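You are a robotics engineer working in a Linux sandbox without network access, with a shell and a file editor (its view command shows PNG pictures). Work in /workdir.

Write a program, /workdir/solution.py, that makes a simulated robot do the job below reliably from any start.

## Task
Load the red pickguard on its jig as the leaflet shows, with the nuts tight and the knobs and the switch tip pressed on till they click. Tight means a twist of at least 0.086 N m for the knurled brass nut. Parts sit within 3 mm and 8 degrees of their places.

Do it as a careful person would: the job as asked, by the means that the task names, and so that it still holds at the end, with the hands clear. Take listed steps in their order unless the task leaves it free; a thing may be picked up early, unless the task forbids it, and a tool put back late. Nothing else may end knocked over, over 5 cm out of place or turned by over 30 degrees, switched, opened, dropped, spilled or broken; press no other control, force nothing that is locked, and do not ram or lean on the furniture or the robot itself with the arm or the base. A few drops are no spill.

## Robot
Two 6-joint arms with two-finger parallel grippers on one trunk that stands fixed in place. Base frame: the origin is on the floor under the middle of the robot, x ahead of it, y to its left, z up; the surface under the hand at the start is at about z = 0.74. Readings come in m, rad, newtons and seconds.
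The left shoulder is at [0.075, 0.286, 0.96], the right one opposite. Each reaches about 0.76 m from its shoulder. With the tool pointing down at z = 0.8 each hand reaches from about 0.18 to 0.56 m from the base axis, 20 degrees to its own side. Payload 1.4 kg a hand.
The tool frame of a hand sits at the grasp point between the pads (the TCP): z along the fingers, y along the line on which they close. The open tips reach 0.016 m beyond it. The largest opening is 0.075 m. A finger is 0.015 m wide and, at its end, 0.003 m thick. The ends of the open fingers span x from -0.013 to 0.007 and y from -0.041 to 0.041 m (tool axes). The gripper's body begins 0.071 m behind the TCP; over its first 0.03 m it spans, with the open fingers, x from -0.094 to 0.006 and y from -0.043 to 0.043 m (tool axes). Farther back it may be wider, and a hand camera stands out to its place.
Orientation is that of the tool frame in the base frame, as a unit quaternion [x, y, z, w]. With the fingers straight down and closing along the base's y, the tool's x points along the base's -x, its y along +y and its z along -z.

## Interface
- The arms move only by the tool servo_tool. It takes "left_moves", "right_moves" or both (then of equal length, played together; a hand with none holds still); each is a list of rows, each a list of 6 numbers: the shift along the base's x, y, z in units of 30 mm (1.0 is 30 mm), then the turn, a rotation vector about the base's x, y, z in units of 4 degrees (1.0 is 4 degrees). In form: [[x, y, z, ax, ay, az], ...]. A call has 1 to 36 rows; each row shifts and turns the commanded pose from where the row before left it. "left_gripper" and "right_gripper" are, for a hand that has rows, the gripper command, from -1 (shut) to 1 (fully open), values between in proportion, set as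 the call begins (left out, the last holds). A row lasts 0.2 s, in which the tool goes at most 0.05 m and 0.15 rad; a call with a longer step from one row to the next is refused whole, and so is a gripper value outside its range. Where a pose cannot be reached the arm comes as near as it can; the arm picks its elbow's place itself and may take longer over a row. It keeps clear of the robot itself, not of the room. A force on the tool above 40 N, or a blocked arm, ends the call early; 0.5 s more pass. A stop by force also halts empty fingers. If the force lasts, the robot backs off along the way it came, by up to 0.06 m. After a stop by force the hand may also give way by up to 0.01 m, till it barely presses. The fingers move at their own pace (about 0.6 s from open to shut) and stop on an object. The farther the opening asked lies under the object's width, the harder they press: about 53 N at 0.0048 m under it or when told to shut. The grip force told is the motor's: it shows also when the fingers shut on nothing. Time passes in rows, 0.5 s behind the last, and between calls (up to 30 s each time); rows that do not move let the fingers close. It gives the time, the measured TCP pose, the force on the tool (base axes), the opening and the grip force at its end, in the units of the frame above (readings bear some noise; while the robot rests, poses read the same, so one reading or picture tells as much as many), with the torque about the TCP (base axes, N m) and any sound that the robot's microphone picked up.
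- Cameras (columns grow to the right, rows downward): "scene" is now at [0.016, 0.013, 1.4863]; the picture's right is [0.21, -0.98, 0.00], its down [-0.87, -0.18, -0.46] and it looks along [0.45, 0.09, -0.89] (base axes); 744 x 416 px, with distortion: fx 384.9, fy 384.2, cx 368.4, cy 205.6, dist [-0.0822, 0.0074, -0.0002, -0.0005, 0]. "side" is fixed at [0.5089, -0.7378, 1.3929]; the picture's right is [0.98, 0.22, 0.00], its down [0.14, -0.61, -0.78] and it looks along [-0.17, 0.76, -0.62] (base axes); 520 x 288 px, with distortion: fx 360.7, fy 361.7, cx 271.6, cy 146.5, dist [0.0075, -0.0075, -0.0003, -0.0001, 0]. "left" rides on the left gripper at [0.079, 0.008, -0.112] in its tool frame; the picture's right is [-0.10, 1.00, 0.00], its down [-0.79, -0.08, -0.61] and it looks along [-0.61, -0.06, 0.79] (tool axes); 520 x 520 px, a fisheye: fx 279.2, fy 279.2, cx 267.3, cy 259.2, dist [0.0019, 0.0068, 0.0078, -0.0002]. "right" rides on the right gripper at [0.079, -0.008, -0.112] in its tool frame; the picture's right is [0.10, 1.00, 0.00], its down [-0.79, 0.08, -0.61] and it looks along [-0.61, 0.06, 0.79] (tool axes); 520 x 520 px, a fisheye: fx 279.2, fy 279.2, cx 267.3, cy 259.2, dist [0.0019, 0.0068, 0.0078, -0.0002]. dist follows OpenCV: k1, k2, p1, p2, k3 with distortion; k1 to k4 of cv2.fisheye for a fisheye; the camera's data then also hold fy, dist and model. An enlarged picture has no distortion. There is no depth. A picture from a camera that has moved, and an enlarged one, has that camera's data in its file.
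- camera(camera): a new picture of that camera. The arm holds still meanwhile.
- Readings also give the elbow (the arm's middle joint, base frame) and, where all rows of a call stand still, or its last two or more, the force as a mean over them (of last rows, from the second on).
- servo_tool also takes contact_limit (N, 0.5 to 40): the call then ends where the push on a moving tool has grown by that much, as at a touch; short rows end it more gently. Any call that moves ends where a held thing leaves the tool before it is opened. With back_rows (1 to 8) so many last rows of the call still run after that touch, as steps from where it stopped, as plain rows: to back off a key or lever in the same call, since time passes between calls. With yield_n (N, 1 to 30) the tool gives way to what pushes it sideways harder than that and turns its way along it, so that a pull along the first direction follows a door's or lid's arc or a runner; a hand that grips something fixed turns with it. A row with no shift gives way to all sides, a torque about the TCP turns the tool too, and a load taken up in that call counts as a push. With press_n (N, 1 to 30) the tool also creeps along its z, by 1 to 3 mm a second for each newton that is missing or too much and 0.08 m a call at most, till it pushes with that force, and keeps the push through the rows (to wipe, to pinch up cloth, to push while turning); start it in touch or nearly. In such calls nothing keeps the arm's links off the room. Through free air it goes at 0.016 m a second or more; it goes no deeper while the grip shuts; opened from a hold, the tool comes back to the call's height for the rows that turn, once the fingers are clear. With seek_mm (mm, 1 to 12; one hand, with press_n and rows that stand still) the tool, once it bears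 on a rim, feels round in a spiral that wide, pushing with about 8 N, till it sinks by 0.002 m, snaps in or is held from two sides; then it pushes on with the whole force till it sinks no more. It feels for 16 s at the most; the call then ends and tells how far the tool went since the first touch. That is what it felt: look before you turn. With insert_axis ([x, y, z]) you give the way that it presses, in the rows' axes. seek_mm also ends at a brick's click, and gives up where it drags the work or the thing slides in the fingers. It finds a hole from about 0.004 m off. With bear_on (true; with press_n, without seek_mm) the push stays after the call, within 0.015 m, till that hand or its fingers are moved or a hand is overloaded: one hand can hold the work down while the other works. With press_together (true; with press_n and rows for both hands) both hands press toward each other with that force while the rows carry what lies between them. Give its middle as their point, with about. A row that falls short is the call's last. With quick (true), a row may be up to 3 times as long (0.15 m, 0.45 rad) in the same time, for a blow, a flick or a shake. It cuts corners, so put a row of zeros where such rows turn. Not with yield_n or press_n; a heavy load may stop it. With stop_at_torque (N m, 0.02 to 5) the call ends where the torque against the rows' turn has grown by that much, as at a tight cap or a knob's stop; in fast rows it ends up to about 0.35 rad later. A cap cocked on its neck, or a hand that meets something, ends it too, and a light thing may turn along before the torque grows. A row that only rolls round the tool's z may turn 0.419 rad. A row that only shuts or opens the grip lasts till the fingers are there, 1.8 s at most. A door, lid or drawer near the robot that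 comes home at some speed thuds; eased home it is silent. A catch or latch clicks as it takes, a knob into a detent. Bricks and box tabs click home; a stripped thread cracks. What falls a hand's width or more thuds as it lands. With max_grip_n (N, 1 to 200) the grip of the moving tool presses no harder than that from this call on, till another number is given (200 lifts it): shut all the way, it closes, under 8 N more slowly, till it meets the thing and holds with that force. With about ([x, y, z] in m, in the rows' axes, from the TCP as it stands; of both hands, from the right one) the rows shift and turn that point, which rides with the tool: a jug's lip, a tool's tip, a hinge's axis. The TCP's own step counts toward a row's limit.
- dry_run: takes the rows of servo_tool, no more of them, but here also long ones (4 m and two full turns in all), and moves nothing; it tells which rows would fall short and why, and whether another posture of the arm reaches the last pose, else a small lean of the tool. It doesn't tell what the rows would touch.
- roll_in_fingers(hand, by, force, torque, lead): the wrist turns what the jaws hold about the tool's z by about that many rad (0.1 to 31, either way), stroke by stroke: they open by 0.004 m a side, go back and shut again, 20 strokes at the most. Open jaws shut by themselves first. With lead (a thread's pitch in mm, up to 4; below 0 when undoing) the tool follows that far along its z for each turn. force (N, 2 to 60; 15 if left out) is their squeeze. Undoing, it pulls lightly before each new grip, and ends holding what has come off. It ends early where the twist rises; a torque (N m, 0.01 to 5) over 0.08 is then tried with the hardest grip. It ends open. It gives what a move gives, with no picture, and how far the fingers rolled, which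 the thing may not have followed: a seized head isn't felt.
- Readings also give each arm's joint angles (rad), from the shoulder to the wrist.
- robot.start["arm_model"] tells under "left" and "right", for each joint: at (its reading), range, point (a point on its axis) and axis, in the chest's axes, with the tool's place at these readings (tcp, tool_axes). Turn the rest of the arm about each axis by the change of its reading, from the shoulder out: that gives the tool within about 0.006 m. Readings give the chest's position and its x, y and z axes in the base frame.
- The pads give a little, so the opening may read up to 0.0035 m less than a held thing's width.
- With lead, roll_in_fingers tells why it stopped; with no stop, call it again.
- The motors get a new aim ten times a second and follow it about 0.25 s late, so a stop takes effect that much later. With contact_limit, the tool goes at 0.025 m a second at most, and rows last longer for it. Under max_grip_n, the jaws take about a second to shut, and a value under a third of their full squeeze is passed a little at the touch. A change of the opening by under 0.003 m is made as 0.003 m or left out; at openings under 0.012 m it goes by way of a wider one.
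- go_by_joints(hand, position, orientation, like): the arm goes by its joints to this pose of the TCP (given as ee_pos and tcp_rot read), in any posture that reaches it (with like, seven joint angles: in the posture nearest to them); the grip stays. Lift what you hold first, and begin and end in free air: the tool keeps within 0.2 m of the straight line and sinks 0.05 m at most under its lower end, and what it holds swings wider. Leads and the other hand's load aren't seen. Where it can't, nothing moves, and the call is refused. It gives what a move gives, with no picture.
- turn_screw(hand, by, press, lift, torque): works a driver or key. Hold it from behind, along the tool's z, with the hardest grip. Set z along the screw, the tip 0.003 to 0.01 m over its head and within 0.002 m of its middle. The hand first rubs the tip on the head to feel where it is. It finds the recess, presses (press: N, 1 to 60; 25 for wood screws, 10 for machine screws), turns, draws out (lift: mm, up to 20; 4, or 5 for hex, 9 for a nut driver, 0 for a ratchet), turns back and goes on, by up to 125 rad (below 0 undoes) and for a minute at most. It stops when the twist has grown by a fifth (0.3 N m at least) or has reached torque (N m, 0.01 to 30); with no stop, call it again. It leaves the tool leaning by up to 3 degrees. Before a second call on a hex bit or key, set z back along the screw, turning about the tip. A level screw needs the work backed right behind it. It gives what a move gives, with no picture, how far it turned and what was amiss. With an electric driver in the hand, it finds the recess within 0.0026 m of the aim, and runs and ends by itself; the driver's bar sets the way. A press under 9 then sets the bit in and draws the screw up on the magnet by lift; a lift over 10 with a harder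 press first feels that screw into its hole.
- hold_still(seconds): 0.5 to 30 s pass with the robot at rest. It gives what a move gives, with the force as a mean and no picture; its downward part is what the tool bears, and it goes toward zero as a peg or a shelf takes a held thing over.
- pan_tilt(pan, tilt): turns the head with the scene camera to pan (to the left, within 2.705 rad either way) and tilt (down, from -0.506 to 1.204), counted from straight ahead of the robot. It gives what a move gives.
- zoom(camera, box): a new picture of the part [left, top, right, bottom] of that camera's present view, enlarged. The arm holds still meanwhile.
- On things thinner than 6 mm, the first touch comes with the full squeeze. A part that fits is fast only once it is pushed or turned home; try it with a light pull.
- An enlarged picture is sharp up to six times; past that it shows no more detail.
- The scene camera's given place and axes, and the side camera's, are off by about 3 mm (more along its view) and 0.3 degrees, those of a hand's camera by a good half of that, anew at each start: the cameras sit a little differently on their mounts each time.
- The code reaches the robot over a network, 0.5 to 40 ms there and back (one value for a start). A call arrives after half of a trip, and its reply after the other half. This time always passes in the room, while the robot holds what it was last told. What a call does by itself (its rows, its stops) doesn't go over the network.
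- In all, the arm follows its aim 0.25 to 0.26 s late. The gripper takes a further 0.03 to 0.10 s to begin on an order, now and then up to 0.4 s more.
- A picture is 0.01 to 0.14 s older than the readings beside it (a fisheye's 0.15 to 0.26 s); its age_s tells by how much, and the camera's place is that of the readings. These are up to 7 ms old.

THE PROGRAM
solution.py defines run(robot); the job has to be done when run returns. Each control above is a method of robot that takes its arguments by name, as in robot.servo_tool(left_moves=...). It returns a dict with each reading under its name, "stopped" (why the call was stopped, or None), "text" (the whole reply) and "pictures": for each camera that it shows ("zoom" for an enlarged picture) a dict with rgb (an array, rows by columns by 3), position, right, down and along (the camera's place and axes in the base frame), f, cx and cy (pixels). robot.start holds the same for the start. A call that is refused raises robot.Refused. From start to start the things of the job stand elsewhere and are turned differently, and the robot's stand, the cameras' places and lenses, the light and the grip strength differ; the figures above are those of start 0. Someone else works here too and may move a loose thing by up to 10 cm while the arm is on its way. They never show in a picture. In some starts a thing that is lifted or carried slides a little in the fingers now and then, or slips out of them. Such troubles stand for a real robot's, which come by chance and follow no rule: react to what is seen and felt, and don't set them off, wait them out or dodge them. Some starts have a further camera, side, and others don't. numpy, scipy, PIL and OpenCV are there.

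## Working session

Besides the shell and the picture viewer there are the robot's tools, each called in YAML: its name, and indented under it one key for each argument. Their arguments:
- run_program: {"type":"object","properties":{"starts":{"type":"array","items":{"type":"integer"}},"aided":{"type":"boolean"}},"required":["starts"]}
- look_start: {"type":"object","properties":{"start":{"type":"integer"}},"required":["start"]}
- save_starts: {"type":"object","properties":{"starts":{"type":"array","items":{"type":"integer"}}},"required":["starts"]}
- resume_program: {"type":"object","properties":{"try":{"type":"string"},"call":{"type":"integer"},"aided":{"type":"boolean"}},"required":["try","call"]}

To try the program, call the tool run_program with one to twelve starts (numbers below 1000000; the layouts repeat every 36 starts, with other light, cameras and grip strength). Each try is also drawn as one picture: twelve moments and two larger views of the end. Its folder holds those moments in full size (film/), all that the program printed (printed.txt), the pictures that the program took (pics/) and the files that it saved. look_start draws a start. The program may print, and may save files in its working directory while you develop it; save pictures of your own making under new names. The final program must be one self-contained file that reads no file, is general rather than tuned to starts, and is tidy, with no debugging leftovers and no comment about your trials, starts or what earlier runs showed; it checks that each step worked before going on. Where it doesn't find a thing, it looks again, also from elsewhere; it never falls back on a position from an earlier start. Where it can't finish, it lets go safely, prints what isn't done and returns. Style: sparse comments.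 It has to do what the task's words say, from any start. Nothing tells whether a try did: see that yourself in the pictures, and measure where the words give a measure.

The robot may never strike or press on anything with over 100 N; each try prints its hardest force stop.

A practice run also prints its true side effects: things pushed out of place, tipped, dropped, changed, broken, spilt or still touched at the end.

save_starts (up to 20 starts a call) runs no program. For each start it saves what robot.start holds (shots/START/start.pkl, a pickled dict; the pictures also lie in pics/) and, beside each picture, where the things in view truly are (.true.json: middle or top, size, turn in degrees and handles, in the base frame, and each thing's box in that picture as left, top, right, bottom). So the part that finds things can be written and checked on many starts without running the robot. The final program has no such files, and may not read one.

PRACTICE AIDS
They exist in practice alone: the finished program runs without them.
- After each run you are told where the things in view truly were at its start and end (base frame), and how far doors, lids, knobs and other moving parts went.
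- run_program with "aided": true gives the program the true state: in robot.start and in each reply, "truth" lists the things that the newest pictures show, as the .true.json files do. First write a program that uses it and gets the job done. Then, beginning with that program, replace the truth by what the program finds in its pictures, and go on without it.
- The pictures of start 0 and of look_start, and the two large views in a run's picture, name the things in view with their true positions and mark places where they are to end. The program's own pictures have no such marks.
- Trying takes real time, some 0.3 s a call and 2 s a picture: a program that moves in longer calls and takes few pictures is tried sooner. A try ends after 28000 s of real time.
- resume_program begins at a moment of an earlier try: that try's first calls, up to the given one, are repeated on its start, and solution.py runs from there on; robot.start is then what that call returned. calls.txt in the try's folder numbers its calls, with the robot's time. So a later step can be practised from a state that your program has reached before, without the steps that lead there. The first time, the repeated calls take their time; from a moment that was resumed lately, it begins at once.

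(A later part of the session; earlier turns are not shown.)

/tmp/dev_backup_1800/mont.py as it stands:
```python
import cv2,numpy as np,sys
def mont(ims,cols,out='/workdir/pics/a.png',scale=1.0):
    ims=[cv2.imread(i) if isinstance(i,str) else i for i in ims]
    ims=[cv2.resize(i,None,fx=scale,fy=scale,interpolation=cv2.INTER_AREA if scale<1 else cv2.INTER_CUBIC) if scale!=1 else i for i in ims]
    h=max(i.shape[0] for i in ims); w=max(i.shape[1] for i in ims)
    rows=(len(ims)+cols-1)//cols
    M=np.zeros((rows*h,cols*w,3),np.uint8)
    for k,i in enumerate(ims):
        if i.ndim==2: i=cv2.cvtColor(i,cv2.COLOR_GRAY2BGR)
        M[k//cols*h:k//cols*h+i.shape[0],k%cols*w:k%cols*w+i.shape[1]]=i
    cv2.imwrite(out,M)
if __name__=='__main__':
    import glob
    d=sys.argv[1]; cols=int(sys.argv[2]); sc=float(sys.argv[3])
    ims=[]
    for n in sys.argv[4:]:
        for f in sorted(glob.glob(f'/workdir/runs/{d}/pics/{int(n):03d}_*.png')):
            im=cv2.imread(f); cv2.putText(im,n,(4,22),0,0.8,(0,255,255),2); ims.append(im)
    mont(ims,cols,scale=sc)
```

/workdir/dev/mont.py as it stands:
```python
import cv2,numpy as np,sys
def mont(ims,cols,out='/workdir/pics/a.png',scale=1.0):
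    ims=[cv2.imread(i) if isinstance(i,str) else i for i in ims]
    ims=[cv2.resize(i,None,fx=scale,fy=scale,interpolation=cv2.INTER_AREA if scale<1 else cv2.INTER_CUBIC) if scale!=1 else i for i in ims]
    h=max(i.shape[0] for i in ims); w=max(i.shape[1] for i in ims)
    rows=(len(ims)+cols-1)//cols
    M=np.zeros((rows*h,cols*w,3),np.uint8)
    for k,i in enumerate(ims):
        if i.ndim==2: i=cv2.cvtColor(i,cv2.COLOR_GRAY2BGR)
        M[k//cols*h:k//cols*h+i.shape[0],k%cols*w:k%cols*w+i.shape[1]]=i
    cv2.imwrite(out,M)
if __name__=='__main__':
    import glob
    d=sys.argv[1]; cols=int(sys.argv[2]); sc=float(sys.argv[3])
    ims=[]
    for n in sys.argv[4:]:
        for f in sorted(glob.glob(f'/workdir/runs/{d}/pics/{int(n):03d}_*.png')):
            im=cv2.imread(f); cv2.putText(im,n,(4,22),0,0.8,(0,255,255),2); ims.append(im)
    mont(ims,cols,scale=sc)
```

```bash
cd /workdir/dev; cat p0_kin.py p1_cam.py p2_shape.py p3_fit.py; cat d_log.py d_spy.py d_main.py
```

```text
from collections import namedtuple
from copy import copy
from functools import cache
from itertools import product

import numpy as np
import cv2
from scipy.optimize import least_squares
from scipy.spatial import ConvexHull
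from scipy.spatial.transform import Rotation

PI = np.pi
SIDES = ("left", "right")
DOWN = np.diag([-1.0, 1.0, -1.0])


def rot(v):
    return Rotation.from_rotvec(np.array(v, float)).as_matrix()


def rotvec(R):
    return Rotation.from_matrix(R).as_rotvec()


def rot_z(a):
    c, s = np.cos(a), np.sin(a)
    return np.array([[c, -s, 0], [s, c, 0], [0, 0, 1.0]])


def rot_y(a):
    c, s = np.cos(a), np.sin(a)
    return np.array([[c, 0, s], [0, 1.0, 0], [-s, 0, c]])


def rot_x(a):
    c, s = np.cos(a), np.sin(a)
    return np.array([[1.0, 0, 0], [0, c, -s], [0, s, c]])


def pose(p=(0, 0, 0), R=None):
    T = np.eye(4)
    T[:3, 3] = p
    if R is not None:
        T[:3, :3] = R
    return T


def flat_pose(x, y, z, yaw):
    return pose((x, y, z), rot_z(yaw))


def inv(T):
    return pose(-T[:3, :3].T @ T[:3, 3], T[:3, :3].T)


def apply(T, pts):
    return np.asarray(pts) @ T[:3, :3].T + T[:3, 3]


def shifted(T, d):
    return pose(T[:3, 3] + np.asarray(d), T[:3, :3])


def yaw_of(T):
    return np.arctan2(T[1, 0], T[0, 0])


def wrap(a, period=2 * PI):
    return (a + period / 2) % period - period / 2


def norm(v):
    return float(np.linalg.norm(v))


# Joint values used here: base yaw, shoulder, elbow, wrist pitch, wrist lean, wrist roll.
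JOINT_LOW = np.array([-2.55, -1.535, 0.035, -1.535, -1.535, -2.059])
JOINT_HIGH = np.array([2.55, 2.059, 3.054, 1.535, 1.535, 2.059])
UPPER, FORE, FORE_BEND = 0.264, np.hypot(0.245, 0.06), np.arctan2(0.06, 0.245)
WRIST_DROP, WRIST_IN_TOOL = 0.074, np.array([-0.044, 0.0, -0.1663])
ARM_ROOT = {"left": np.array([0.06, 0.3, 0.96]), "right": np.array([0.06, -0.3, 0.96])}


def arm_points(side, q):
    """Shoulder, elbow, wrist pitch joint and wrist centre, and the tool's pose."""
    Z = rot_z(q[0])
    bend, pitch = q[1] + q[2] - PI / 2 - FORE_BEND, q[1] + q[2] + q[3] - PI
    shoulder = ARM_ROOT[side] + Z @ [0.02, 0, 0]
    elbow = shoulder + Z @ [UPPER * np.sin(q[1]), 0, UPPER * np.cos(q[1])]
    knuckle = elbow + Z @ [FORE * np.cos(bend), 0, -FORE * np.sin(bend)]
    wrist = knuckle + Z @ rot_y(pitch) @ [0, 0, -WRIST_DROP]
    R = Z @ rot_y(pitch) @ rot_x(q[4]) @ rot_z(q[5]) @ DOWN
    return np.array([shoulder, elbow, knuckle, wrist]), pose(wrist - R @ WRIST_IN_TOOL, R)


def fk(side, q):
    return arm_points(side, q)[1]


def ik(side, T):
    """Joint values for one pose or a stack of poses; NaN where it is out of reach."""
    R = T[..., :3, :3]
    w = T[..., :3, 3] + R @ WRIST_IN_TOOL - ARM_ROOT[side]
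    q1 = np.arctan2(w[..., 1], w[..., 0])
    c, s = np.cos(q1)[..., None], np.sin(q1)[..., None]
    M = R @ DOWN
    m0, m1, m2 = c * M[..., 0, :] + s * M[..., 1, :], c * M[..., 1, :] - s * M[..., 0, :], M[..., 2, :]
    pitch = np.arctan2(m0[..., 2], m2[..., 2])
    q5 = np.arcsin(np.clip(-m1[..., 2], -1, 1))
    q6 = np.arctan2(m1[..., 0], m1[..., 1])
    r = np.hypot(w[..., 0], w[..., 1]) - 0.02 + WRIST_DROP * np.sin(pitch)
    h = w[..., 2] + WRIST_DROP * np.cos(pitch)
    with np.errstate(invalid="ignore"):
        bend = np.arccos((r * r + h * h - UPPER ** 2 - FORE ** 2) / (2 * UPPER * FORE))
    q2 = np.arctan2(r, h) - np.arctan2(FORE * np.sin(bend), UPPER + FORE * np.cos(bend))
    q3 = bend + FORE_BEND
    return np.stack([q1, q2, q3, pitch + PI - q2 - q3, q5, q6], -1)


def joint_margin(q):
    """Distance to the nearest joint stop or to the stretched elbow; -1 where out of reach."""
    m = np.minimum(q - JOINT_LOW, JOINT_HIGH - q).min(-1)
    return np.nan_to_num(np.minimum(m, 0.5 * (q[..., 2] - FORE_BEND - 0.2)), nan=-1.0)


def jacobian(side, q, point=(0, 0, 0)):
    """Motion of a point given in the tool's axes, and the tool's turn, for each joint."""
    (shoulder, elbow, knuckle, wrist), T = arm_points(side, q)
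    Z = rot_z(q[0])
    axes = np.array([Z[:, 2], Z[:, 1], Z[:, 1], Z[:, 1], Z @ rot_y(q[1] + q[2] + q[3] - PI)[:, 0], -T[:3, 2]])
    origins = np.array([ARM_ROOT[side], shoulder, elbow, knuckle, wrist, wrist])
    return np.vstack([np.cross(axes, apply(T, point) - origins).T, axes.T])


def gravity_torque(side, q):
    (shoulder, elbow, knuckle, wrist), T = arm_points(side, q)
    centres = np.array([(shoulder + elbow) / 2, (elbow + knuckle) / 2, (knuckle + wrist) / 2, wrist,
                        apply(T, [-0.04, 0, -0.09])])
    weights = 9.81 * np.array([1.2, 1.0, 0.45, 0.4, 0.75])
    ahead = rot_z(q[0])[:, 0]
    pitching = [weights[k:] @ ((centres[k:] - joint) @ ahead) for k, joint in enumerate((shoulder, elbow, knuckle))]
    return np.r_[0, pitching, -weights[4] * jacobian(side, q, [-0.04, 0, -0.09])[2, 4:]]


class View:
    """A picture with its lens and the camera's pose (x right, y down, z along the view)."""

    def __init__(self, data):
        self.rgb = np.ascontiguousarray(data["rgb"])
        self.h, self.w = self.rgb.shape[:2]
        axes = np.array([data["right"], data["down"], data["along"]], float).T
        self.T = pose(data["position"], Rotation.from_matrix(axes).as_matrix())
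        self.f = np.array([data["f"], data.get("fy", data["f"])], float)
        self.c = np.array([data["cx"], data["cy"]], float)
        self.model = data.get("model")
        self.dist = np.array(data.get("dist", np.zeros(5)), float)
        self.tool = None

    def pixels(self, pts):
        """Pixels of points given in the camera's own axes."""
        k = self.dist
        if self.model == "fisheye":
            r = np.maximum(np.hypot(pts[..., 0], pts[..., 1]), 1e-9)
            t = np.arctan2(r, pts[..., 2])
            t2 = t * t
            xy = pts[..., :2] * (t * (1 + t2 * (k[0] + t2 * (k[1] + t2 * (k[2] + t2 * k[3])))) / r)[..., None]
        else:
            xy = pts[..., :2] / np.maximum(pts[..., 2:], 1e-3)
            if self.model:
                r2 = np.minimum((xy * xy).sum(-1, keepdims=True), 3.0)
                xy = xy * (1 + r2 * (k[0] + r2 * k[1]))
        return xy * self.f + self.c

    def project(self, pts):
        return self.pixels(apply(inv(self.T), pts))

    def inside(self, uv, border=0):
        return ((uv[..., 0] >= border) & (uv[..., 0] <= self.w - 1 - border)
                & (uv[..., 1] >= border) & (uv[..., 1] <= self.h - 1 - border))

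    def on_plane(self, uv, z):
        """Where the rays of these pixels of an enlarged picture meet a level plane."""
        xy = (np.asarray(uv, float) - self.c) / self.f
        rays = np.concatenate([xy, np.ones_like(xy[..., :1])], -1) @ self.T[:3, :3].T
        return self.T[:3, 3] + rays * ((z - self.T[2, 3]) / rays[..., 2:])

    def sample(self, uv, image=None):
        uv = np.asarray(uv, np.float32)
        grid = uv if uv.ndim == 3 else uv[None]
        out = cv2.remap(self.rgb if image is None else image, grid[..., 0], grid[..., 1],
                        cv2.INTER_LINEAR, borderMode=cv2.BORDER_REPLICATE)
        return out if uv.ndim == 3 else out[0]


def level_view(views, z, low, high, cell):
    """Pictures from one place joined into one that looks straight down on a part of the plane at z."""
    eye = views[0].T[:3, 3]
    rows, columns = np.ceil((np.array(high) - low) / cell).astype(int)
    flat = View(dict(rgb=np.zeros((rows, columns, 3), np.uint8), position=eye, right=[0, -1, 0], down=[-1, 0, 0],
                     along=[0, 0, -1], f=(eye[2] - z) / cell, cx=(high[1] - eye[1]) / cell, cy=(high[0] - eye[0]) / cell))
    pts = flat.on_plane(np.stack(np.meshgrid(np.arange(columns), np.arange(rows)), -1), z).astype(np.float32)
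    total, weights = np.zeros((rows, columns, 3), np.float32), np.zeros((rows, columns), np.float32)
    for view in views:
        uv = view.project(pts).astype(np.float32)
        weight = np.clip(np.minimum(uv, [view.w - 1, view.h - 1] - uv).min(-1), 0, 40).astype(np.float32) ** 2
        total += view.sample(uv) * weight[..., None]
        weights += weight
    flat.rgb, flat.covered = (total / np.maximum(weights, 1e-6)[..., None] + 0.5).astype(np.uint8), weights > 0
    flat.cell = cell
    return flat


MM = 0.001


def ring(r, n=24, centre=(0, 0), start=0.0):
    a = start + np.arange(n) * 2 * PI / n
    return np.c_[centre[0] + r * np.cos(a), centre[1] + r * np.sin(a)]


def rectangle(x0, x1, y0, y1):
    return np.array([[x0, y0], [x1, y0], [x1, y1], [x0, y1]], float)


def box(length, width):
    return rectangle(-length / 2, length / 2, -width / 2, width / 2)


def stadium(length, width, n=10):
    a = np.linspace(-PI / 2, PI / 2, n + 1)
    end = np.c_[(length - width) / 2 + width / 2 * np.cos(a), width / 2 * np.sin(a)]
    return np.vstack([end, -end])


def tapered(half_length, half_width, straight, end):
    half = np.array([[straight, -half_width], [half_length, -end], [half_length, end], [straight, half_width]])
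    return np.vstack([half, -half])


def placed(outline, x, y, degrees=0.0):
    return outline @ rot_z(np.radians(degrees))[:2, :2].T + [x, y]


def raised(outline, z):
    return np.c_[outline, np.full(len(outline), z)]


def loft(*levels):
    return np.array([raised(outline, z) for outline, z in levels])


def prism(outline, z0, z1):
    return loft((outline, z0), (outline, z1))


def lathe(*profile, n=28):
    return loft(*[(ring(r, n), z) for r, z in profile])


def unit(v):
    return v / np.linalg.norm(v, axis=-1, keepdims=True)


def line_samples(a, b, step, polarity, face1, face2, crease):
    """Rows of position, direction, polarity, the two faces' normals and a flag for sharp edges."""
    n = max(1, int(norm(b - a) / step + 0.437))
    margin = 0.06 if n > 1 else 0.0
    return [np.r_[(a + (b - a) * s) * MM, unit(b - a), polarity, face1, face2, crease]
            for s in margin + (1 - 2 * margin) * (np.arange(n) + 0.5) / n]


def mark(outline, z, polarity=0, step=2.0, closed=True, face=(0, 0, 1)):
    """Edges of an anticlockwise outline on a level face; polarity +1 if it is brighter inside, -1 if darker."""
    pts = raised(outline, z)
    pairs = zip(pts, np.roll(pts, -1, 0) if closed else pts[1:])
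    return np.array([row for a, b in pairs for row in line_samples(a, b, step, polarity * face[2], face, face, 1)])


def side_normals(body):
    return unit(np.cross(np.roll(body, -1, 1)[:-1] - body[:-1], body[1:] - body[:-1]))


def body_edges(body, step, creases):
    n = body.shape[1]
    faces = np.vstack([np.tile([0, 0, -1.0], (1, n, 1)), side_normals(body), np.tile([0, 0, 1.0], (1, n, 1))])
    rows = []
    for level, pts in enumerate(body):
        for i in range(n):
            pairs = [(pts[(i + 1) % n], faces[level, i], faces[level + 1, i])]
            if level + 1 < len(body):
                pairs.append((body[level + 1, i], faces[level + 1, i - 1], faces[level + 1, i]))
            for end, one, two in pairs:
                rows += line_samples(pts[i], end, step, 0, one, two, creases and one @ two < 0.6)
    return np.array(rows)


class Solid:
    """A convex body as the planes round it, from its corners in mm."""

    def __init__(self, corners):
        self.corners = np.reshape(corners, (-1, 3)) * MM
        planes = np.unique(ConvexHull(self.corners).equations.round(7), axis=0)
        self.normals, self.offsets = planes[:, :3], -planes[:, 3]

    def distance(self, pts):
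        return (pts @ self.normals.T - self.offsets).max(-1)

    def hides(self, eye, pts, grow=-0.00005):
        depth = self.offsets + grow - pts @ self.normals.T
        speed = (eye - pts) @ self.normals.T
        speed[np.abs(speed) < 1e-12] = 1e-12
        t = depth / speed
        return np.where(speed < 0, t, 0).max(1, initial=0) < np.where(speed > 0, t, 1).min(1, initial=1)


class Shape:
    """A thing's convex bodies with the edges that a camera can see on it; bulk only takes up room."""

    def __init__(self, bodies, marks=(), bulk=(), step=2.0, creases=True):
        self.solids = [Solid(body) for body in list(bodies) + list(bulk)]
        self.marks = list(marks)
        self.edges = np.vstack([body_edges(body, step, creases) for body in bodies] + self.marks)
        self.measure()

    def measure(self):
        self.corners = np.vstack([solid.corners for solid in self.solids])
        self.centre = (self.corners.min(0) + self.corners.max(0)) / 2
        self.radius = np.linalg.norm(self.corners - self.centre, axis=1).max()

    def moved(self, T):
        shape = copy(self)
        shape.solids = [Solid(apply(T, solid.corners) / MM) for solid in self.solids]
        shape.edges = self.edges.copy()
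        for k in (0, 3, 7, 10):
            shape.edges[:, k:k + 3] = self.edges[:, k:k + 3] @ T[:3, :3].T + (k == 0) * T[:3, 3]
        shape.measure()
        return shape

    def hides(self, eye, pts, grow=-0.00005):
        hidden = np.zeros(len(pts), bool)
        near = np.linalg.norm(np.cross(unit(pts - eye), self.centre - eye), axis=1) < self.radius + 0.002
        if near.any():
            hidden[near] = np.any([solid.hides(eye, pts[near], grow) for solid in self.solids], 0)
        return hidden

    def shown(self, eye):
        """Which edge samples can be seen from this point in the shape's own axes."""
        e = self.edges
        one, two = (((eye - e[:, :3]) * e[:, k:k + 3]).sum(1) > 0 for k in (7, 10))
        keep = np.flatnonzero((one != two) | (one & (e[:, 13] > 0)))
        return keep[~self.hides(eye, e[keep, :3])]


def tones(view, blur):
    """Smoothed brightness and two colour differences, on a scale where equal ratios count alike."""
    cache = view.__dict__.setdefault("tones", {})
    if blur not in cache:
        image = np.log(cv2.GaussianBlur(view.rgb.astype(np.float32), (0, 0), blur) + 25)
        mix = np.array([[0.33, 0.42, 0.25], [0.8, 0, -0.8], [0.5, -1.0, 0.5]], np.float32)
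        cache[blur] = cv2.transform(image, mix)
    return cache[blur]


def image_edges(view, C, samples):
    """Pixels and inward image normals of edge samples whose frame lies at C in the camera's."""
    uv = view.pixels(apply(C, samples[:, :3]))
    along = view.pixels(apply(C, samples[:, :3] + 1e-4 * samples[:, 3:6])) - uv
    along /= np.maximum(np.linalg.norm(along, axis=1, keepdims=True), 1e-9)
    return uv, np.c_[along[:, 1], -along[:, 0]]


def contrast(gradient, polarity):
    plain = np.sqrt((gradient ** 2).sum(-1))
    return np.where(polarity == 0, plain, np.maximum(gradient[..., 0] * polarity, 0))


def find_edges(view, uv, normal, polarity, reach):
    """How far along each normal the best edge lies, and its strength from 0 to 1."""
    step = max(1.0, reach / 10)
    blur = 0.7 if step < 1.3 else 1.5 if step < 2.6 else 3.0
    offsets = np.arange(-np.ceil(reach / step) - 2, np.ceil(reach / step) + 3) * step
    line = uv[:, None] + normal[:, None] * offsets[:, None]
    side = normal[:, None, ::-1] * [1.2, -1.2] * step
    profile = sum(view.sample(line + k * side, tones(view, blur)) for k in (-1, 0, 1)) / 3
    response = contrast(profile[:, 2:] - profile[:, :-2], polarity[:, None])
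    left, middle, right = response[:, :-2], response[:, 1:-1], response[:, 2:]
    strength = middle / (middle + 0.08)
    merit = strength * np.exp(-0.7 * (offsets[2:-2] / reach) ** 2) * ((middle >= left) & (middle > right))
    rows, best = np.arange(len(uv)), merit.argmax(1)
    a, b, c = left[rows, best], middle[rows, best], right[rows, best]
    fraction = np.clip(0.5 * (a - c) / np.minimum(a - 2 * b + c, -1e-6), -0.5, 0.5)
    return offsets[2:-2][best] + fraction * step, strength[rows, best] * (merit[rows, best] > 0)


def nudge(x):
    return pose(x[:3], rot(x[3:]))


def difference(A, B):
    """The small motion, in A's axes, that leads from A to B."""
    D = inv(A) @ B
    return np.r_[D[:3, 3], rotvec(D[:3, :3])]


Fit = namedtuple("Fit", "pose support count info")


def fit_pose(views, edges, start, prior, sigma, reaches=(10, 6, 4, 2.5, 2.5), scatter=3.0):
    """Moves a pose till its edges lie on those in the pictures, held near prior by sigma.

    edges(view, pose) gives the samples that can be seen; sigma is in the prior's axes."""
    T = start
    stiffness = np.diag(1 / np.array(sigma, float) ** 2) if np.ndim(sigma) == 1 else sigma
    support, count, info = 0.0, 0, np.zeros((6, 6))
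    for reach in reaches:
        found = []
        for view in views:
            samples = edges(view, T)
            uv, normal = image_edges(view, inv(view.T) @ T, samples)
            keep = view.inside(uv, 3)
            if keep.sum() > 3:
                samples, uv, normal = samples[keep], uv[keep], normal[keep]
                offset, strength = find_edges(view, uv, normal, samples[:, 6], reach)
                C = inv(view.T) @ T
                slopes = [((view.pixels(apply(C @ nudge(d), samples[:, :3])) - uv) * normal).sum(1) / 1e-5
                          for d in np.eye(6) * 1e-5]
                found.append(np.column_stack([offset, strength] + slopes))
        if not found:
            break
        found = np.vstack(found)
        offset, strength, J = found[:, 0], found[:, 1], found[:, 2:]
        pull, x = difference(T, prior), np.zeros(6)
        for width in reach * np.array([1.0, 0.6, 0.4, 0.3, 0.25, 0.25]):
            weight = strength ** 2 / (1 + ((offset - J @ x) / width) ** 2) ** 2 / (scatter * reach * 0.15) ** 2
            info = (J * weight[:, None]).T @ J
            x = np.linalg.solve(info + stiffness, J.T @ (weight * offset) + stiffness @ pull)
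        T = T @ nudge(x)
        fair = np.maximum(1.0, 0.00025 * np.linalg.norm(J[:, :3], axis=1))
        support, count = float(np.mean(strength * np.exp(-0.5 * ((offset - J @ x) / fair) ** 2))), len(found)
    return Fit(T, support, count, info)


def edge_maps(view, cell):
    """Coarse maps of edge strength for 16 directions: unsigned ones, then signed ones."""
    cache = view.__dict__.setdefault("maps", {})
    if cell not in cache:
        small = cv2.resize(tones(view, 0.7), None, fx=1 / cell, fy=1 / cell, interpolation=cv2.INTER_AREA)
        gx, gy = (cv2.Sobel(small, cv2.CV_32F, *d, scale=0.25) for d in ((1, 0), (0, 1)))
        along = [gx * np.cos(a) + gy * np.sin(a) for a in np.arange(16) * PI / 8]
        plain = [np.sqrt((g ** 2).sum(-1)) for g in along[:8]]
        maps = [plain[i] - 0.7 * plain[(i + 4) % 8] for i in range(8)] * 2
        maps += [g[..., 0] - 0.7 * np.abs(along[(i + 4) % 16][..., 0]) for i, g in enumerate(along)]
        maps = np.maximum(np.array(maps, np.float32), 0)
        cache[cell] = maps / (maps + 0.1)
    return cache[cell]


def shift_scores(view, T, samples, cell, span):
    """How well the edges match when their image is shifted by up to span cells."""
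    uv, normal = image_edges(view, inv(view.T) @ T, samples)
    maps = edge_maps(view, cell)
    layer = np.round(np.arctan2(normal[:, 1], normal[:, 0]) * 8 / PI + 8 * (samples[:, 6] < 0)).astype(int) % 16
    layer += 16 * (samples[:, 6] != 0)
    total, size = np.zeros((2 * span + 1,) * 2, np.float32), 2 * span + 1
    for k, (u, v) in zip(layer, np.round((uv + 0.5) / cell - 0.5).astype(int) - span):
        u0, v0 = max(u, 0), max(v, 0)
        patch = maps[k, v0:max(v + size, 0), u0:max(u + size, 0)]
        total[v0 - v:v0 - v + patch.shape[0], u0 - u:u0 - u + patch.shape[1]] += patch
    return total / max(len(samples), 1)


# ---- development harness ----
import pickle, time, traceback, functools, os
np.set_printoptions(precision=1, suppress=True, linewidth=220)
class Tap:
    def __init__(s, robot):
        s._r = robot; s.start = robot.start; s.Refused = robot.Refused; s.log = []; s.t = 0; s.truth = robot.start.get('truth'); s.n0 = 0
    def __getattr__(s, name):
        def call(**kw):
            r = getattr(s._r, name)(**kw); s.t = r.get('time', s.t); s.truth = r.get('truth') or s.truth
            d = {k: v for k, v in r.items() if k not in ('pictures', 'truth')}
            d['pictures'] = {c: {k: v for k, v in p.items() if k != 'rgb'} for c, p in r.get('pictures', {}).items()}
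            s.log.append((name, kw, d))
            odd = [l for l in r.get('text', '').split('\n') if not l.startswith(('left_', 'right_', 'time', 'chest', 'head', 'left joints', 'right joints', 'stops so far'))]
            if odd and name not in ('zoom', 'camera', 'dry_run'): say('!', name, ' | '.join(odd)[:330])
            return r
        return call
TAP = None; LINES = []; MARKS = []; SAVED = {}
def say(*a):
    LINES.append('%d %.0f ' % (TAP.n0 + len(TAP.log), TAP.t) + ' '.join(str(x) for x in a))
def mm(v): return (np.asarray(v) * 1000).round(1).tolist()
def dd(A, B): d = np.r_[B[:3, 3] - A[:3, 3], rotvec(B[:3, :3] @ A[:3, :3].T)]; return '%s %s' % (mm(d[:3]), np.degrees(d[3:]).round(1).tolist())
_fit_pose = fit_pose
def fit_pose(views, edges, start, prior, *a, **k):
    f = _fit_pose(views, edges, start, prior, *a, **k)
    import sys; who = sys._getframe(1).f_code.co_name
    if who == 'fit_thing': who = sys._getframe(2).f_code.co_name
    if who in ('<listcomp>', '<genexpr>'): who = sys._getframe(3).f_code.co_name
    if who not in QUIET:
        say('   fit', who, 'sup %.2f n %d' % (f.support, f.count), dd(prior, f.pose))
        for v in views:
            if getattr(v, 'call', None): MARKS.append((v.call, who, v.project(apply(f.pose, edges(v, f.pose)[:, :3])).astype(np.float32)))
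    return f
QUIET = {'rate'}
_init = View.__init__
def _vinit(s, data):
    _init(s, data); s.call = len(TAP.log) if TAP and list(data.get('along')) != [0, 0, -1] else None
View.__init__ = _vinit
def spy(cls, name, text):
    f = getattr(cls, name)
    @functools.wraps(f)
    def g(s, *a, **k):
        n = len(TAP.log); r = f(s, *a, **k); say('  ', name, '(%d)' % (len(TAP.log) - n), text(s, r, *a, **k)); return r
    setattr(cls, name, g)
def snapshot(job):
    st = dict(job.__dict__); st.pop('robot'); st.pop('ground', None); st['wide'] = copy(job.wide); st['wide'].rgb = None; [st['wide'].__dict__.pop(k, 0) for k in ('tones', 'maps')]
    class P(pickle.Pickler):
        def persistent_id(s, o):
            if isinstance(o, Tap): return ('tap',)
            if isinstance(o, View): return ('view', dict(o.__dict__))
            if isinstance(o, Kind): return ('kind', o.name)
            if isinstance(o, Shape): return ('shape', [k.name for k in KINDS if k.shape is o][0])
            if isinstance(o, Arm) and not s.inner: return ('arm', o.side, {k: v for k, v in o.__dict__.items() if k not in ('robot', 'reply')})
            if isinstance(o, Thing): return ('thing', id(o), o.kind.name, {k: v for k, v in o.__dict__.items() if k not in ('kind', 'shape')})
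    import io; b = io.BytesIO(); p = P(b); p.inner = False; st['ground'] = cv2.imencode('.png', np.clip((job.ground - 0.7) * 1e4, 0, 60000).astype(np.uint16))[1]; p.dump(st); SAVED[TAP.n0 + len(TAP.log)] = b.getvalue()
def restore(job, blob):
    import io; seen = {}
    class U(pickle.Unpickler):
        def persistent_load(s, p):
            K = {k.name: k for k in KINDS}
            if p[0] == 'tap': return TAP
            if p[0] == 'view': v = View.__new__(View); v.__dict__.update(p[1]); return v
            if p[0] == 'kind': return K[p[1]]
            if p[0] == 'shape': return K[p[1]].shape
            if p[0] == 'arm':
                if p[1] not in seen: a = seen[p[1]] = Arm(TAP, p[1]); a.__dict__.update(p[2])
                return seen[p[1]]
            if p[1] not in seen: t = seen[p[1]] = Thing(K[p[2]], None); t.__dict__.update(p[3])
            return seen[p[1]]
    job.__dict__.update(U(io.BytesIO(blob)).load()); job.ground = (cv2.imdecode(job.ground, -1) * 1e-4 + 0.7).astype(np.float32)
KINDS = (JIG, GUARD, LEAFLET, STAND, BAR) + PARTS + FALLEN + (NUT_UPSIDE_DOWN,)
def harness(robot, main):
    global TAP
    TAP = Tap(robot); t0 = time.time(); c0 = time.process_time()
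    try: main(TAP)
    except BaseException: say('CRASH', traceback.format_exc()[-1500:]); print(LINES[-1][-150:])
    finally:
        say('real %.0f cpu %.0f' % (time.time() - t0, time.process_time() - c0)); print(LINES[-1])
        if type(robot).__name__ != 'Replay':
            open('trace.txt', 'w').write('\n'.join(LINES) + '\n')
            pickle.dump(dict(start=robot.start, first=TAP.start, n0=TAP.n0, log=TAP.log, marks=MARKS, saved=SAVED), open('log.pkl', 'wb'))
spy(Arm,'calibrate',lambda s,r,*a:'%.2f %s'%(r,(s.model*1000).round(0).astype(int).tolist() if len(a[0])>7 else ''))
spy(Arm,'settle',lambda s,r,T,hold=np.eye(4),*a,**k:'err %s at %s'%(mm(r),dd(T,s.tool()@hold)))
spy(Arm,'move',lambda s,r,T,*a,**k:dd(T,s.tool()))
spy(Arm,'grip',lambda s,r,*a,**k:mm(s.width))
spy(Arm,'swing',lambda s,r,T,axis,angle,force=0,*a,**k:'%s %.2f twist %.2f w %s %s'%(r,angle,s.twist,mm(s.width),dd(turned(T,angle,axis),s.tool())))
spy(Arm,'steady_twist',lambda s,r:'%.3f'%r)
spy(Job,'descend',lambda s,r,arm,level,f:'f %s above %s z %s F %s %s'%(f,mm((arm.tool()@s.hold)[2,3]-level),mm((arm.tool()@s.hold)[2,3]-JIG_TOP),TAP.log[-1][2].get(arm.side+'_ft_force'),arm.heard))
_feel=Arm.feel
def feel(s,goal,hold,*a,**k):
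    st=Arm.step; T=[]
    def step(s,*a): st(s,*a); T.append('%.1f,%.1f,%.1f'%tuple(((s.tool()@hold)-goal)[:3,3]*1000))
    Arm.step=step
    try: r=_feel(s,goal,hold,*a,**k)
    finally: Arm.step=st
    say('   feel',r,' '.join(T),dd(goal,s.tool()@hold).split('] ')[1]); return r
Arm.feel=feel
spy(Job,'sight',lambda s,r,arm,p,*a,**k:('part-point %s'%mm(s.load.pose[:3,3]-p)+' %.1f'%np.degrees(wrap(yaw_of(s.load.pose),PI/18)) if s.load.kind is not GUARD else 'guard '+dd(s.jig.pose,s.load.pose)) if s.load else '')
def listing(s): return ' '.join('%s(%.0f,%.0f,%.0f|%.0f)'%(t.kind.name[:7],*t.pose[:3,3]*1000,np.degrees(yaw_of(t.pose))) for t in s.loose+list(s.fixtures.values()))+' MISSING %s'%s.missing()
spy(Job,'survey',lambda s,r:'jig %s '%mm(s.jig.pose[:3,3])+listing(s))
spy(Job,'look_round',lambda s,r,*a:listing(s))
spy(Job,'inspect',lambda s,r,t,*a:'%s %s %.0f'%(t.kind.name,mm(t.pose[:3,3]),np.degrees(yaw_of(t.pose))))
spy(Job,'slide',lambda s,r,t:'SLID')
spy(Job,'stand_up',lambda s,r,*a:'STOOD')
spy(Job,'put_aside',lambda s,r,*a:'ASIDE')
spy(Job,'resume',lambda s,r,*a:'RESUMED')
spy(Job,'check_seated',lambda s,r:'SEATED %s %s'%(s.mounted[-1].name,dd(s.mounted[-1].seat,s.mounted[-1].pose)))
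_pick=Job.grasp
def pick(s,leg,thing):
    say('PICK',thing.kind.name,leg.arm.side,mm(thing.pose[:3,3]),'w',mm(leg.width),'lean %.0f'%np.degrees(np.arcsin(-leg.grasp[2,0])),'final' if leg.final else 'via %s'%mm(leg.goal[:2,3])); return _pick(s,leg,thing)
Job.grasp=pick
_do=Job.do
def do(s,step):
    snapshot(s); say('STEP',len(s.mounted),step.kind.name)
    try: return _do(s,step)
    except Exception as e: say('FAILED',repr(e)); raise
Job.do=do
_print=print
def print(*a):
    if a[0]!=LINES[-1] and a[0]!=LINES[-1][-150:]: say('PRINT',*a); a=(TAP.n0+len(TAP.log),)+a
    _print(*a)
_bear=Arm.bear
def bear(s,path,forces,point,*a):
    import sys; r=_bear(s,path,forces,point,*a)
    if sys._getframe(1).f_code.co_name=='slide': say('   bear',r,'%.1f'%np.max(forces),mm(apply(s.tool(),point)),TAP.log[-1][2].get(s.side+'_ft_force'))
    return r
Arm.bear=bear
_run=run
def run(robot): harness(robot,_run)
```

```bash
cd /workdir/dev; cat hv.py t52.py; cat tr.sh; ls /workdir; ls /workdir/tries | tail -12
```

```text
from fake import *
from mont import mont
m=load_solution()
K={k.name:k for k in m.KINDS}
def entries(name):
    for f in sorted(glob.glob(f'/workdir/harvest/*_{name}.pkl')):
        for e in pickle.load(open(f,'rb')):
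            if e['kind'] in K: yield e
def opened(e):
    v=m.View.__new__(m.View); v.__dict__.update(e['view']); v.rgb=cv2.imread(e['file'])[:,:,::-1]; v.call=None
    return v,m.Thing(K[e['kind']],e['pose']),[m.Thing(K[k],T) for k,T in e['others']]
def rect(v,T,z,half=22,k=5):
    g=(np.mgrid[-half*k:half*k,-half*k:half*k]+0.5)/k*1e-3; pts=m.apply(T,np.c_[g[1].ravel(),-g[0].ravel(),np.full(g[0].size,z*1e-3)])
    uv=v.project(pts).reshape(2*half*k,2*half*k,2).astype(np.float32)
    return (255*(cv2.remap(np.ascontiguousarray(v.rgb[:,:,::-1]),uv[...,0],uv[...,1],cv2.INTER_LINEAR)/255.)**0.7).astype(np.uint8)
from hv import *
np.set_printoptions(precision=1,suppress=True,linewidth=200)
for e in entries(sys.argv[1]):
    if e['who'] in('see_loose','held'):
        v,t,o=opened(e); f=m.fit_thing(v,t,o,m.world_prior(t.pose,[0.01]*3,[0.008,0.008,0.1]),(8,5,3,2.5,2.5))
        f0=m.fit_thing(v,t,o,m.world_prior(t.pose,[0.0001]*3,[0.008,0.008,0.1]),(2.5,))
        ray=m.unit(t.centre()-v.T[:3,3]); sd=np.sqrt(ray@t.pose[:3,:3]@np.linalg.inv(f.info+np.diag([1e4]*3+[1e4,1e4,100]))[:3,:3]@t.pose[:3,:3].T@ray)
        print(('\n%s %4d'%(e['run'][-2:],e['call']) if e['who']=='see_loose' else '   held'),t.pose[:3,3]*1e3 if e['who']=='see_loose' else '','ray %+.1f sd %.1f sup %.2f>%.2f'%((f.pose-t.pose)[:3,3]@ray*1e3,sd*1e3,f0.support,f.support),end='')
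#!/bin/bash
# tr.sh RUN FROM TO [width]
awk -v a=$2 -v b=$3 '$1>=a && $1<=b' /workdir/runs/$1/trace.txt | sed -E 's/ +/ /g; s/, /,/g; s/^([0-9]+) [0-9]+ /\1 /' | cut -c1-${4:-170}
dev
harvest
pics
runs
shots
solution.py
start0ls: cannot access '/workdir/tries': No such file or directory
```

```bash
cd /workdir/dev; cat fake.py; cat p[0-9]*.py > /tmp/clean.py; ls /workdir/runs | tail -12; cat harvest.py
```

```text
# kinematic stand-in that only checks that the code runs (pictures come from a logged run or are blank)
import pickle,sys,glob,cv2,numpy as np,importlib.util
def load_solution(path='/workdir/solution.py'):
    spec=importlib.util.spec_from_file_location('sol',path); m=importlib.util.module_from_spec(spec); sys.modules['sol']=m; spec.loader.exec_module(m); return m
class Diverged(BaseException): pass
class Replay:
    fake=True
    class Refused(Exception): pass
    def __init__(s,run):
        s.d=pickle.load(open(f'/workdir/runs/{run}/log.pkl','rb')); s.start=s.d['start']; s.i=0
        s.files=[f for f in sorted(glob.glob(f'/workdir/runs/{run}/pics/*.png'),key=lambda f:int(f.split('/')[-1].split('_')[0])) if not f.split('/')[-1].startswith('000_')]
        s.pic={}; k=0
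        n=sum(len(r['pictures']) for _,_,r in s.d['log']); k=len(s.files)-n
        for i,(name,kw,r) in enumerate(s.d['log']):
            for c in r['pictures']: s.pic[i+1]=s.files[k]; k+=1
    def __getattr__(s,name):
        def call(**kw):
            if s.i>=len(s.d['log']) or s.d['log'][s.i][0]!=name: raise Diverged(f'call {s.i+1}: {name}')
            r=dict(s.d['log'][s.i][2]); s.i+=1
            r['pictures']={c:dict(p,rgb=cv2.imread(s.pic[s.i])[:,:,::-1]) for c,p in r['pictures'].items()}
            return r
        return call
def sheet(run,calls,cols=4,size=460,out='/workdir/pics/a.png',marks=True):
    from mont import mont
    R=Replay(run); ims=[]
    for c in calls:
        c=min(R.pic,key=lambda k:abs(k-c-0.1)); im=cv2.imread(R.pic[c]); k=size/im.shape[1]; im=cv2.resize(im,None,fx=k,fy=k,interpolation=cv2.INTER_AREA if k<1 else cv2.INTER_CUBIC)
        for j,(n,who,uv) in enumerate([m for m in R.d['marks'] if m[0]==c and marks]):
            for u in (uv+0.5)*k-0.5:
                if abs(u).max()<3000: cv2.circle(im,(int(u[0]*16),int(u[1]*16)),11,[(0,255,0),(255,0,255),(0,0,255),(255,255,0)][j%4],-1,cv2.LINE_AA,4)
        cv2.putText(im,str(c),(4,22),0,0.7,(0,255,255),2); ims.append(im)
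    mont(ims,min(cols,len(ims)),out)
if __name__=='__main__':
    if sys.argv[1]=='replay':
        m=load_solution(); m.run(Replay(sys.argv[2])); open('/workdir/pics/trace.txt','w').write('\n'.join(m.LINES)+'\n')
    else: sheet(sys.argv[1],[int(x) for x in sys.argv[4:]],int(sys.argv[2]),int(sys.argv[3]))
035_start17
035_start2
036_start36
036_start37
036_start38
036_start42
036_start44
036_start47
036_start48
036_start51
036_start52
036_start53
# harvest.py RUN kindname : replays the steps of that kind and pickles (picture, pose) pairs
from fake import *
import re,io,contextlib,os
run,name=sys.argv[1],sys.argv[2]
m=load_solution(f'/workdir/runs/{run}/solution.py'); R=Replay(run); out=[]
steps=[(int(l.split()[0]),int(l.split()[3])) for l in open(f'/workdir/runs/{run}/trace.txt') if re.match(r'\d+ \d+ STEP \d+ '+name+'$',l.strip())]
def keep(who,view,thing,job):
    out.append(dict(run=run,call=R.i,who=who,view={k:v for k,v in view.__dict__.items() if k not in('rgb','tones','maps','arm')},file=R.pic[max(k for k in R.pic if k<=R.i)],kind=thing.kind.name,pose=thing.pose.copy(),wood=view.arm.wood,
        others=[(t.kind.name,t.pose.copy()) for t in job.things() if t is not thing],seat=thing.seat))
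last=[None]; _p=m.Arm.picture
def picture(s,*a): last[0]=_p(s,*a); return last[0]
m.Arm.picture=picture
for who in ('see_loose','inspect'):
    def w(who,f):
        def g(s,*a,**k):
            f(s,*a,**k); t=a[1] if who=='see_loose' else a[0]; keep(who,last[0],t,s)
        return g
    setattr(m.Job,who,w(who,getattr(m.Job,who)))
_h=m.Job.see_held
def h(s,view,wide=False):
    r=_h(s,view,wide); keep('held' if sys._getframe(1).f_code.co_name=='pick' else 'sight',view,s.load,s); return r
m.Job.see_held=h
for call,i in steps:
    R.i=call; m.TAP=m.Tap(R); m.TAP.n0=call; m.LINES.append(''); job=m.Job(m.TAP); m.restore(job,R.d['saved'][call])
    try:
        with contextlib.redirect_stdout(io.StringIO()): job.do(m.STEPS[i-1])
    except (m.Failed,Diverged) as e: pass
os.makedirs('/workdir/harvest',exist_ok=True); pickle.dump(out,open(f'/workdir/harvest/{run}_{name.replace(" ","_")}.pkl','wb')); print(run,len(out),end='; ')
```

```bash
cd /workdir/dev; sed -i "s#^m=load_solution()#import os; os.system('cat /workdir/dev/p[0-9]*.py > /tmp/clean.py'); m=load_solution('/tmp/clean.py')#" hv.py; python t52.py pot | cut -c1-150
```

```text
Traceback (most recent call last):
  File "/workdir/dev/t52.py", line 1, in <module>
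    from hv import *
  File "/workdir/dev/hv.py", line 4, in <module>
    K={k.name:k for k in m.KINDS}
                         ^^^^^^^
AttributeError: module 'sol' has no attribute 'KINDS'. Did you mean: 'ENDS'?
```

```bash
cd /workdir/dev; grep -n "STEP 7\|STEP 8\|STEP 9\|FAILED" /workdir/runs/036_start36/trace.txt | head; 
```

```text
246:275 427 STEP 7 pot
256:281 438 FAILED Failed('the fingers did not close on the pot')
265:296 449 STEP 7 pot
319:350 542 STEP 8 pot
332:359 561 FAILED Failed('the right arm was stopped on its way')
341:374 571 STEP 8 pot
379:400 626 STEP 9 pot
381:401 660 FAILED Failed('the right arm was stopped on its way')
390:416 670 STEP 9 pot
397:419 724 FAILED Failed('the right arm was stopped on its way')
```

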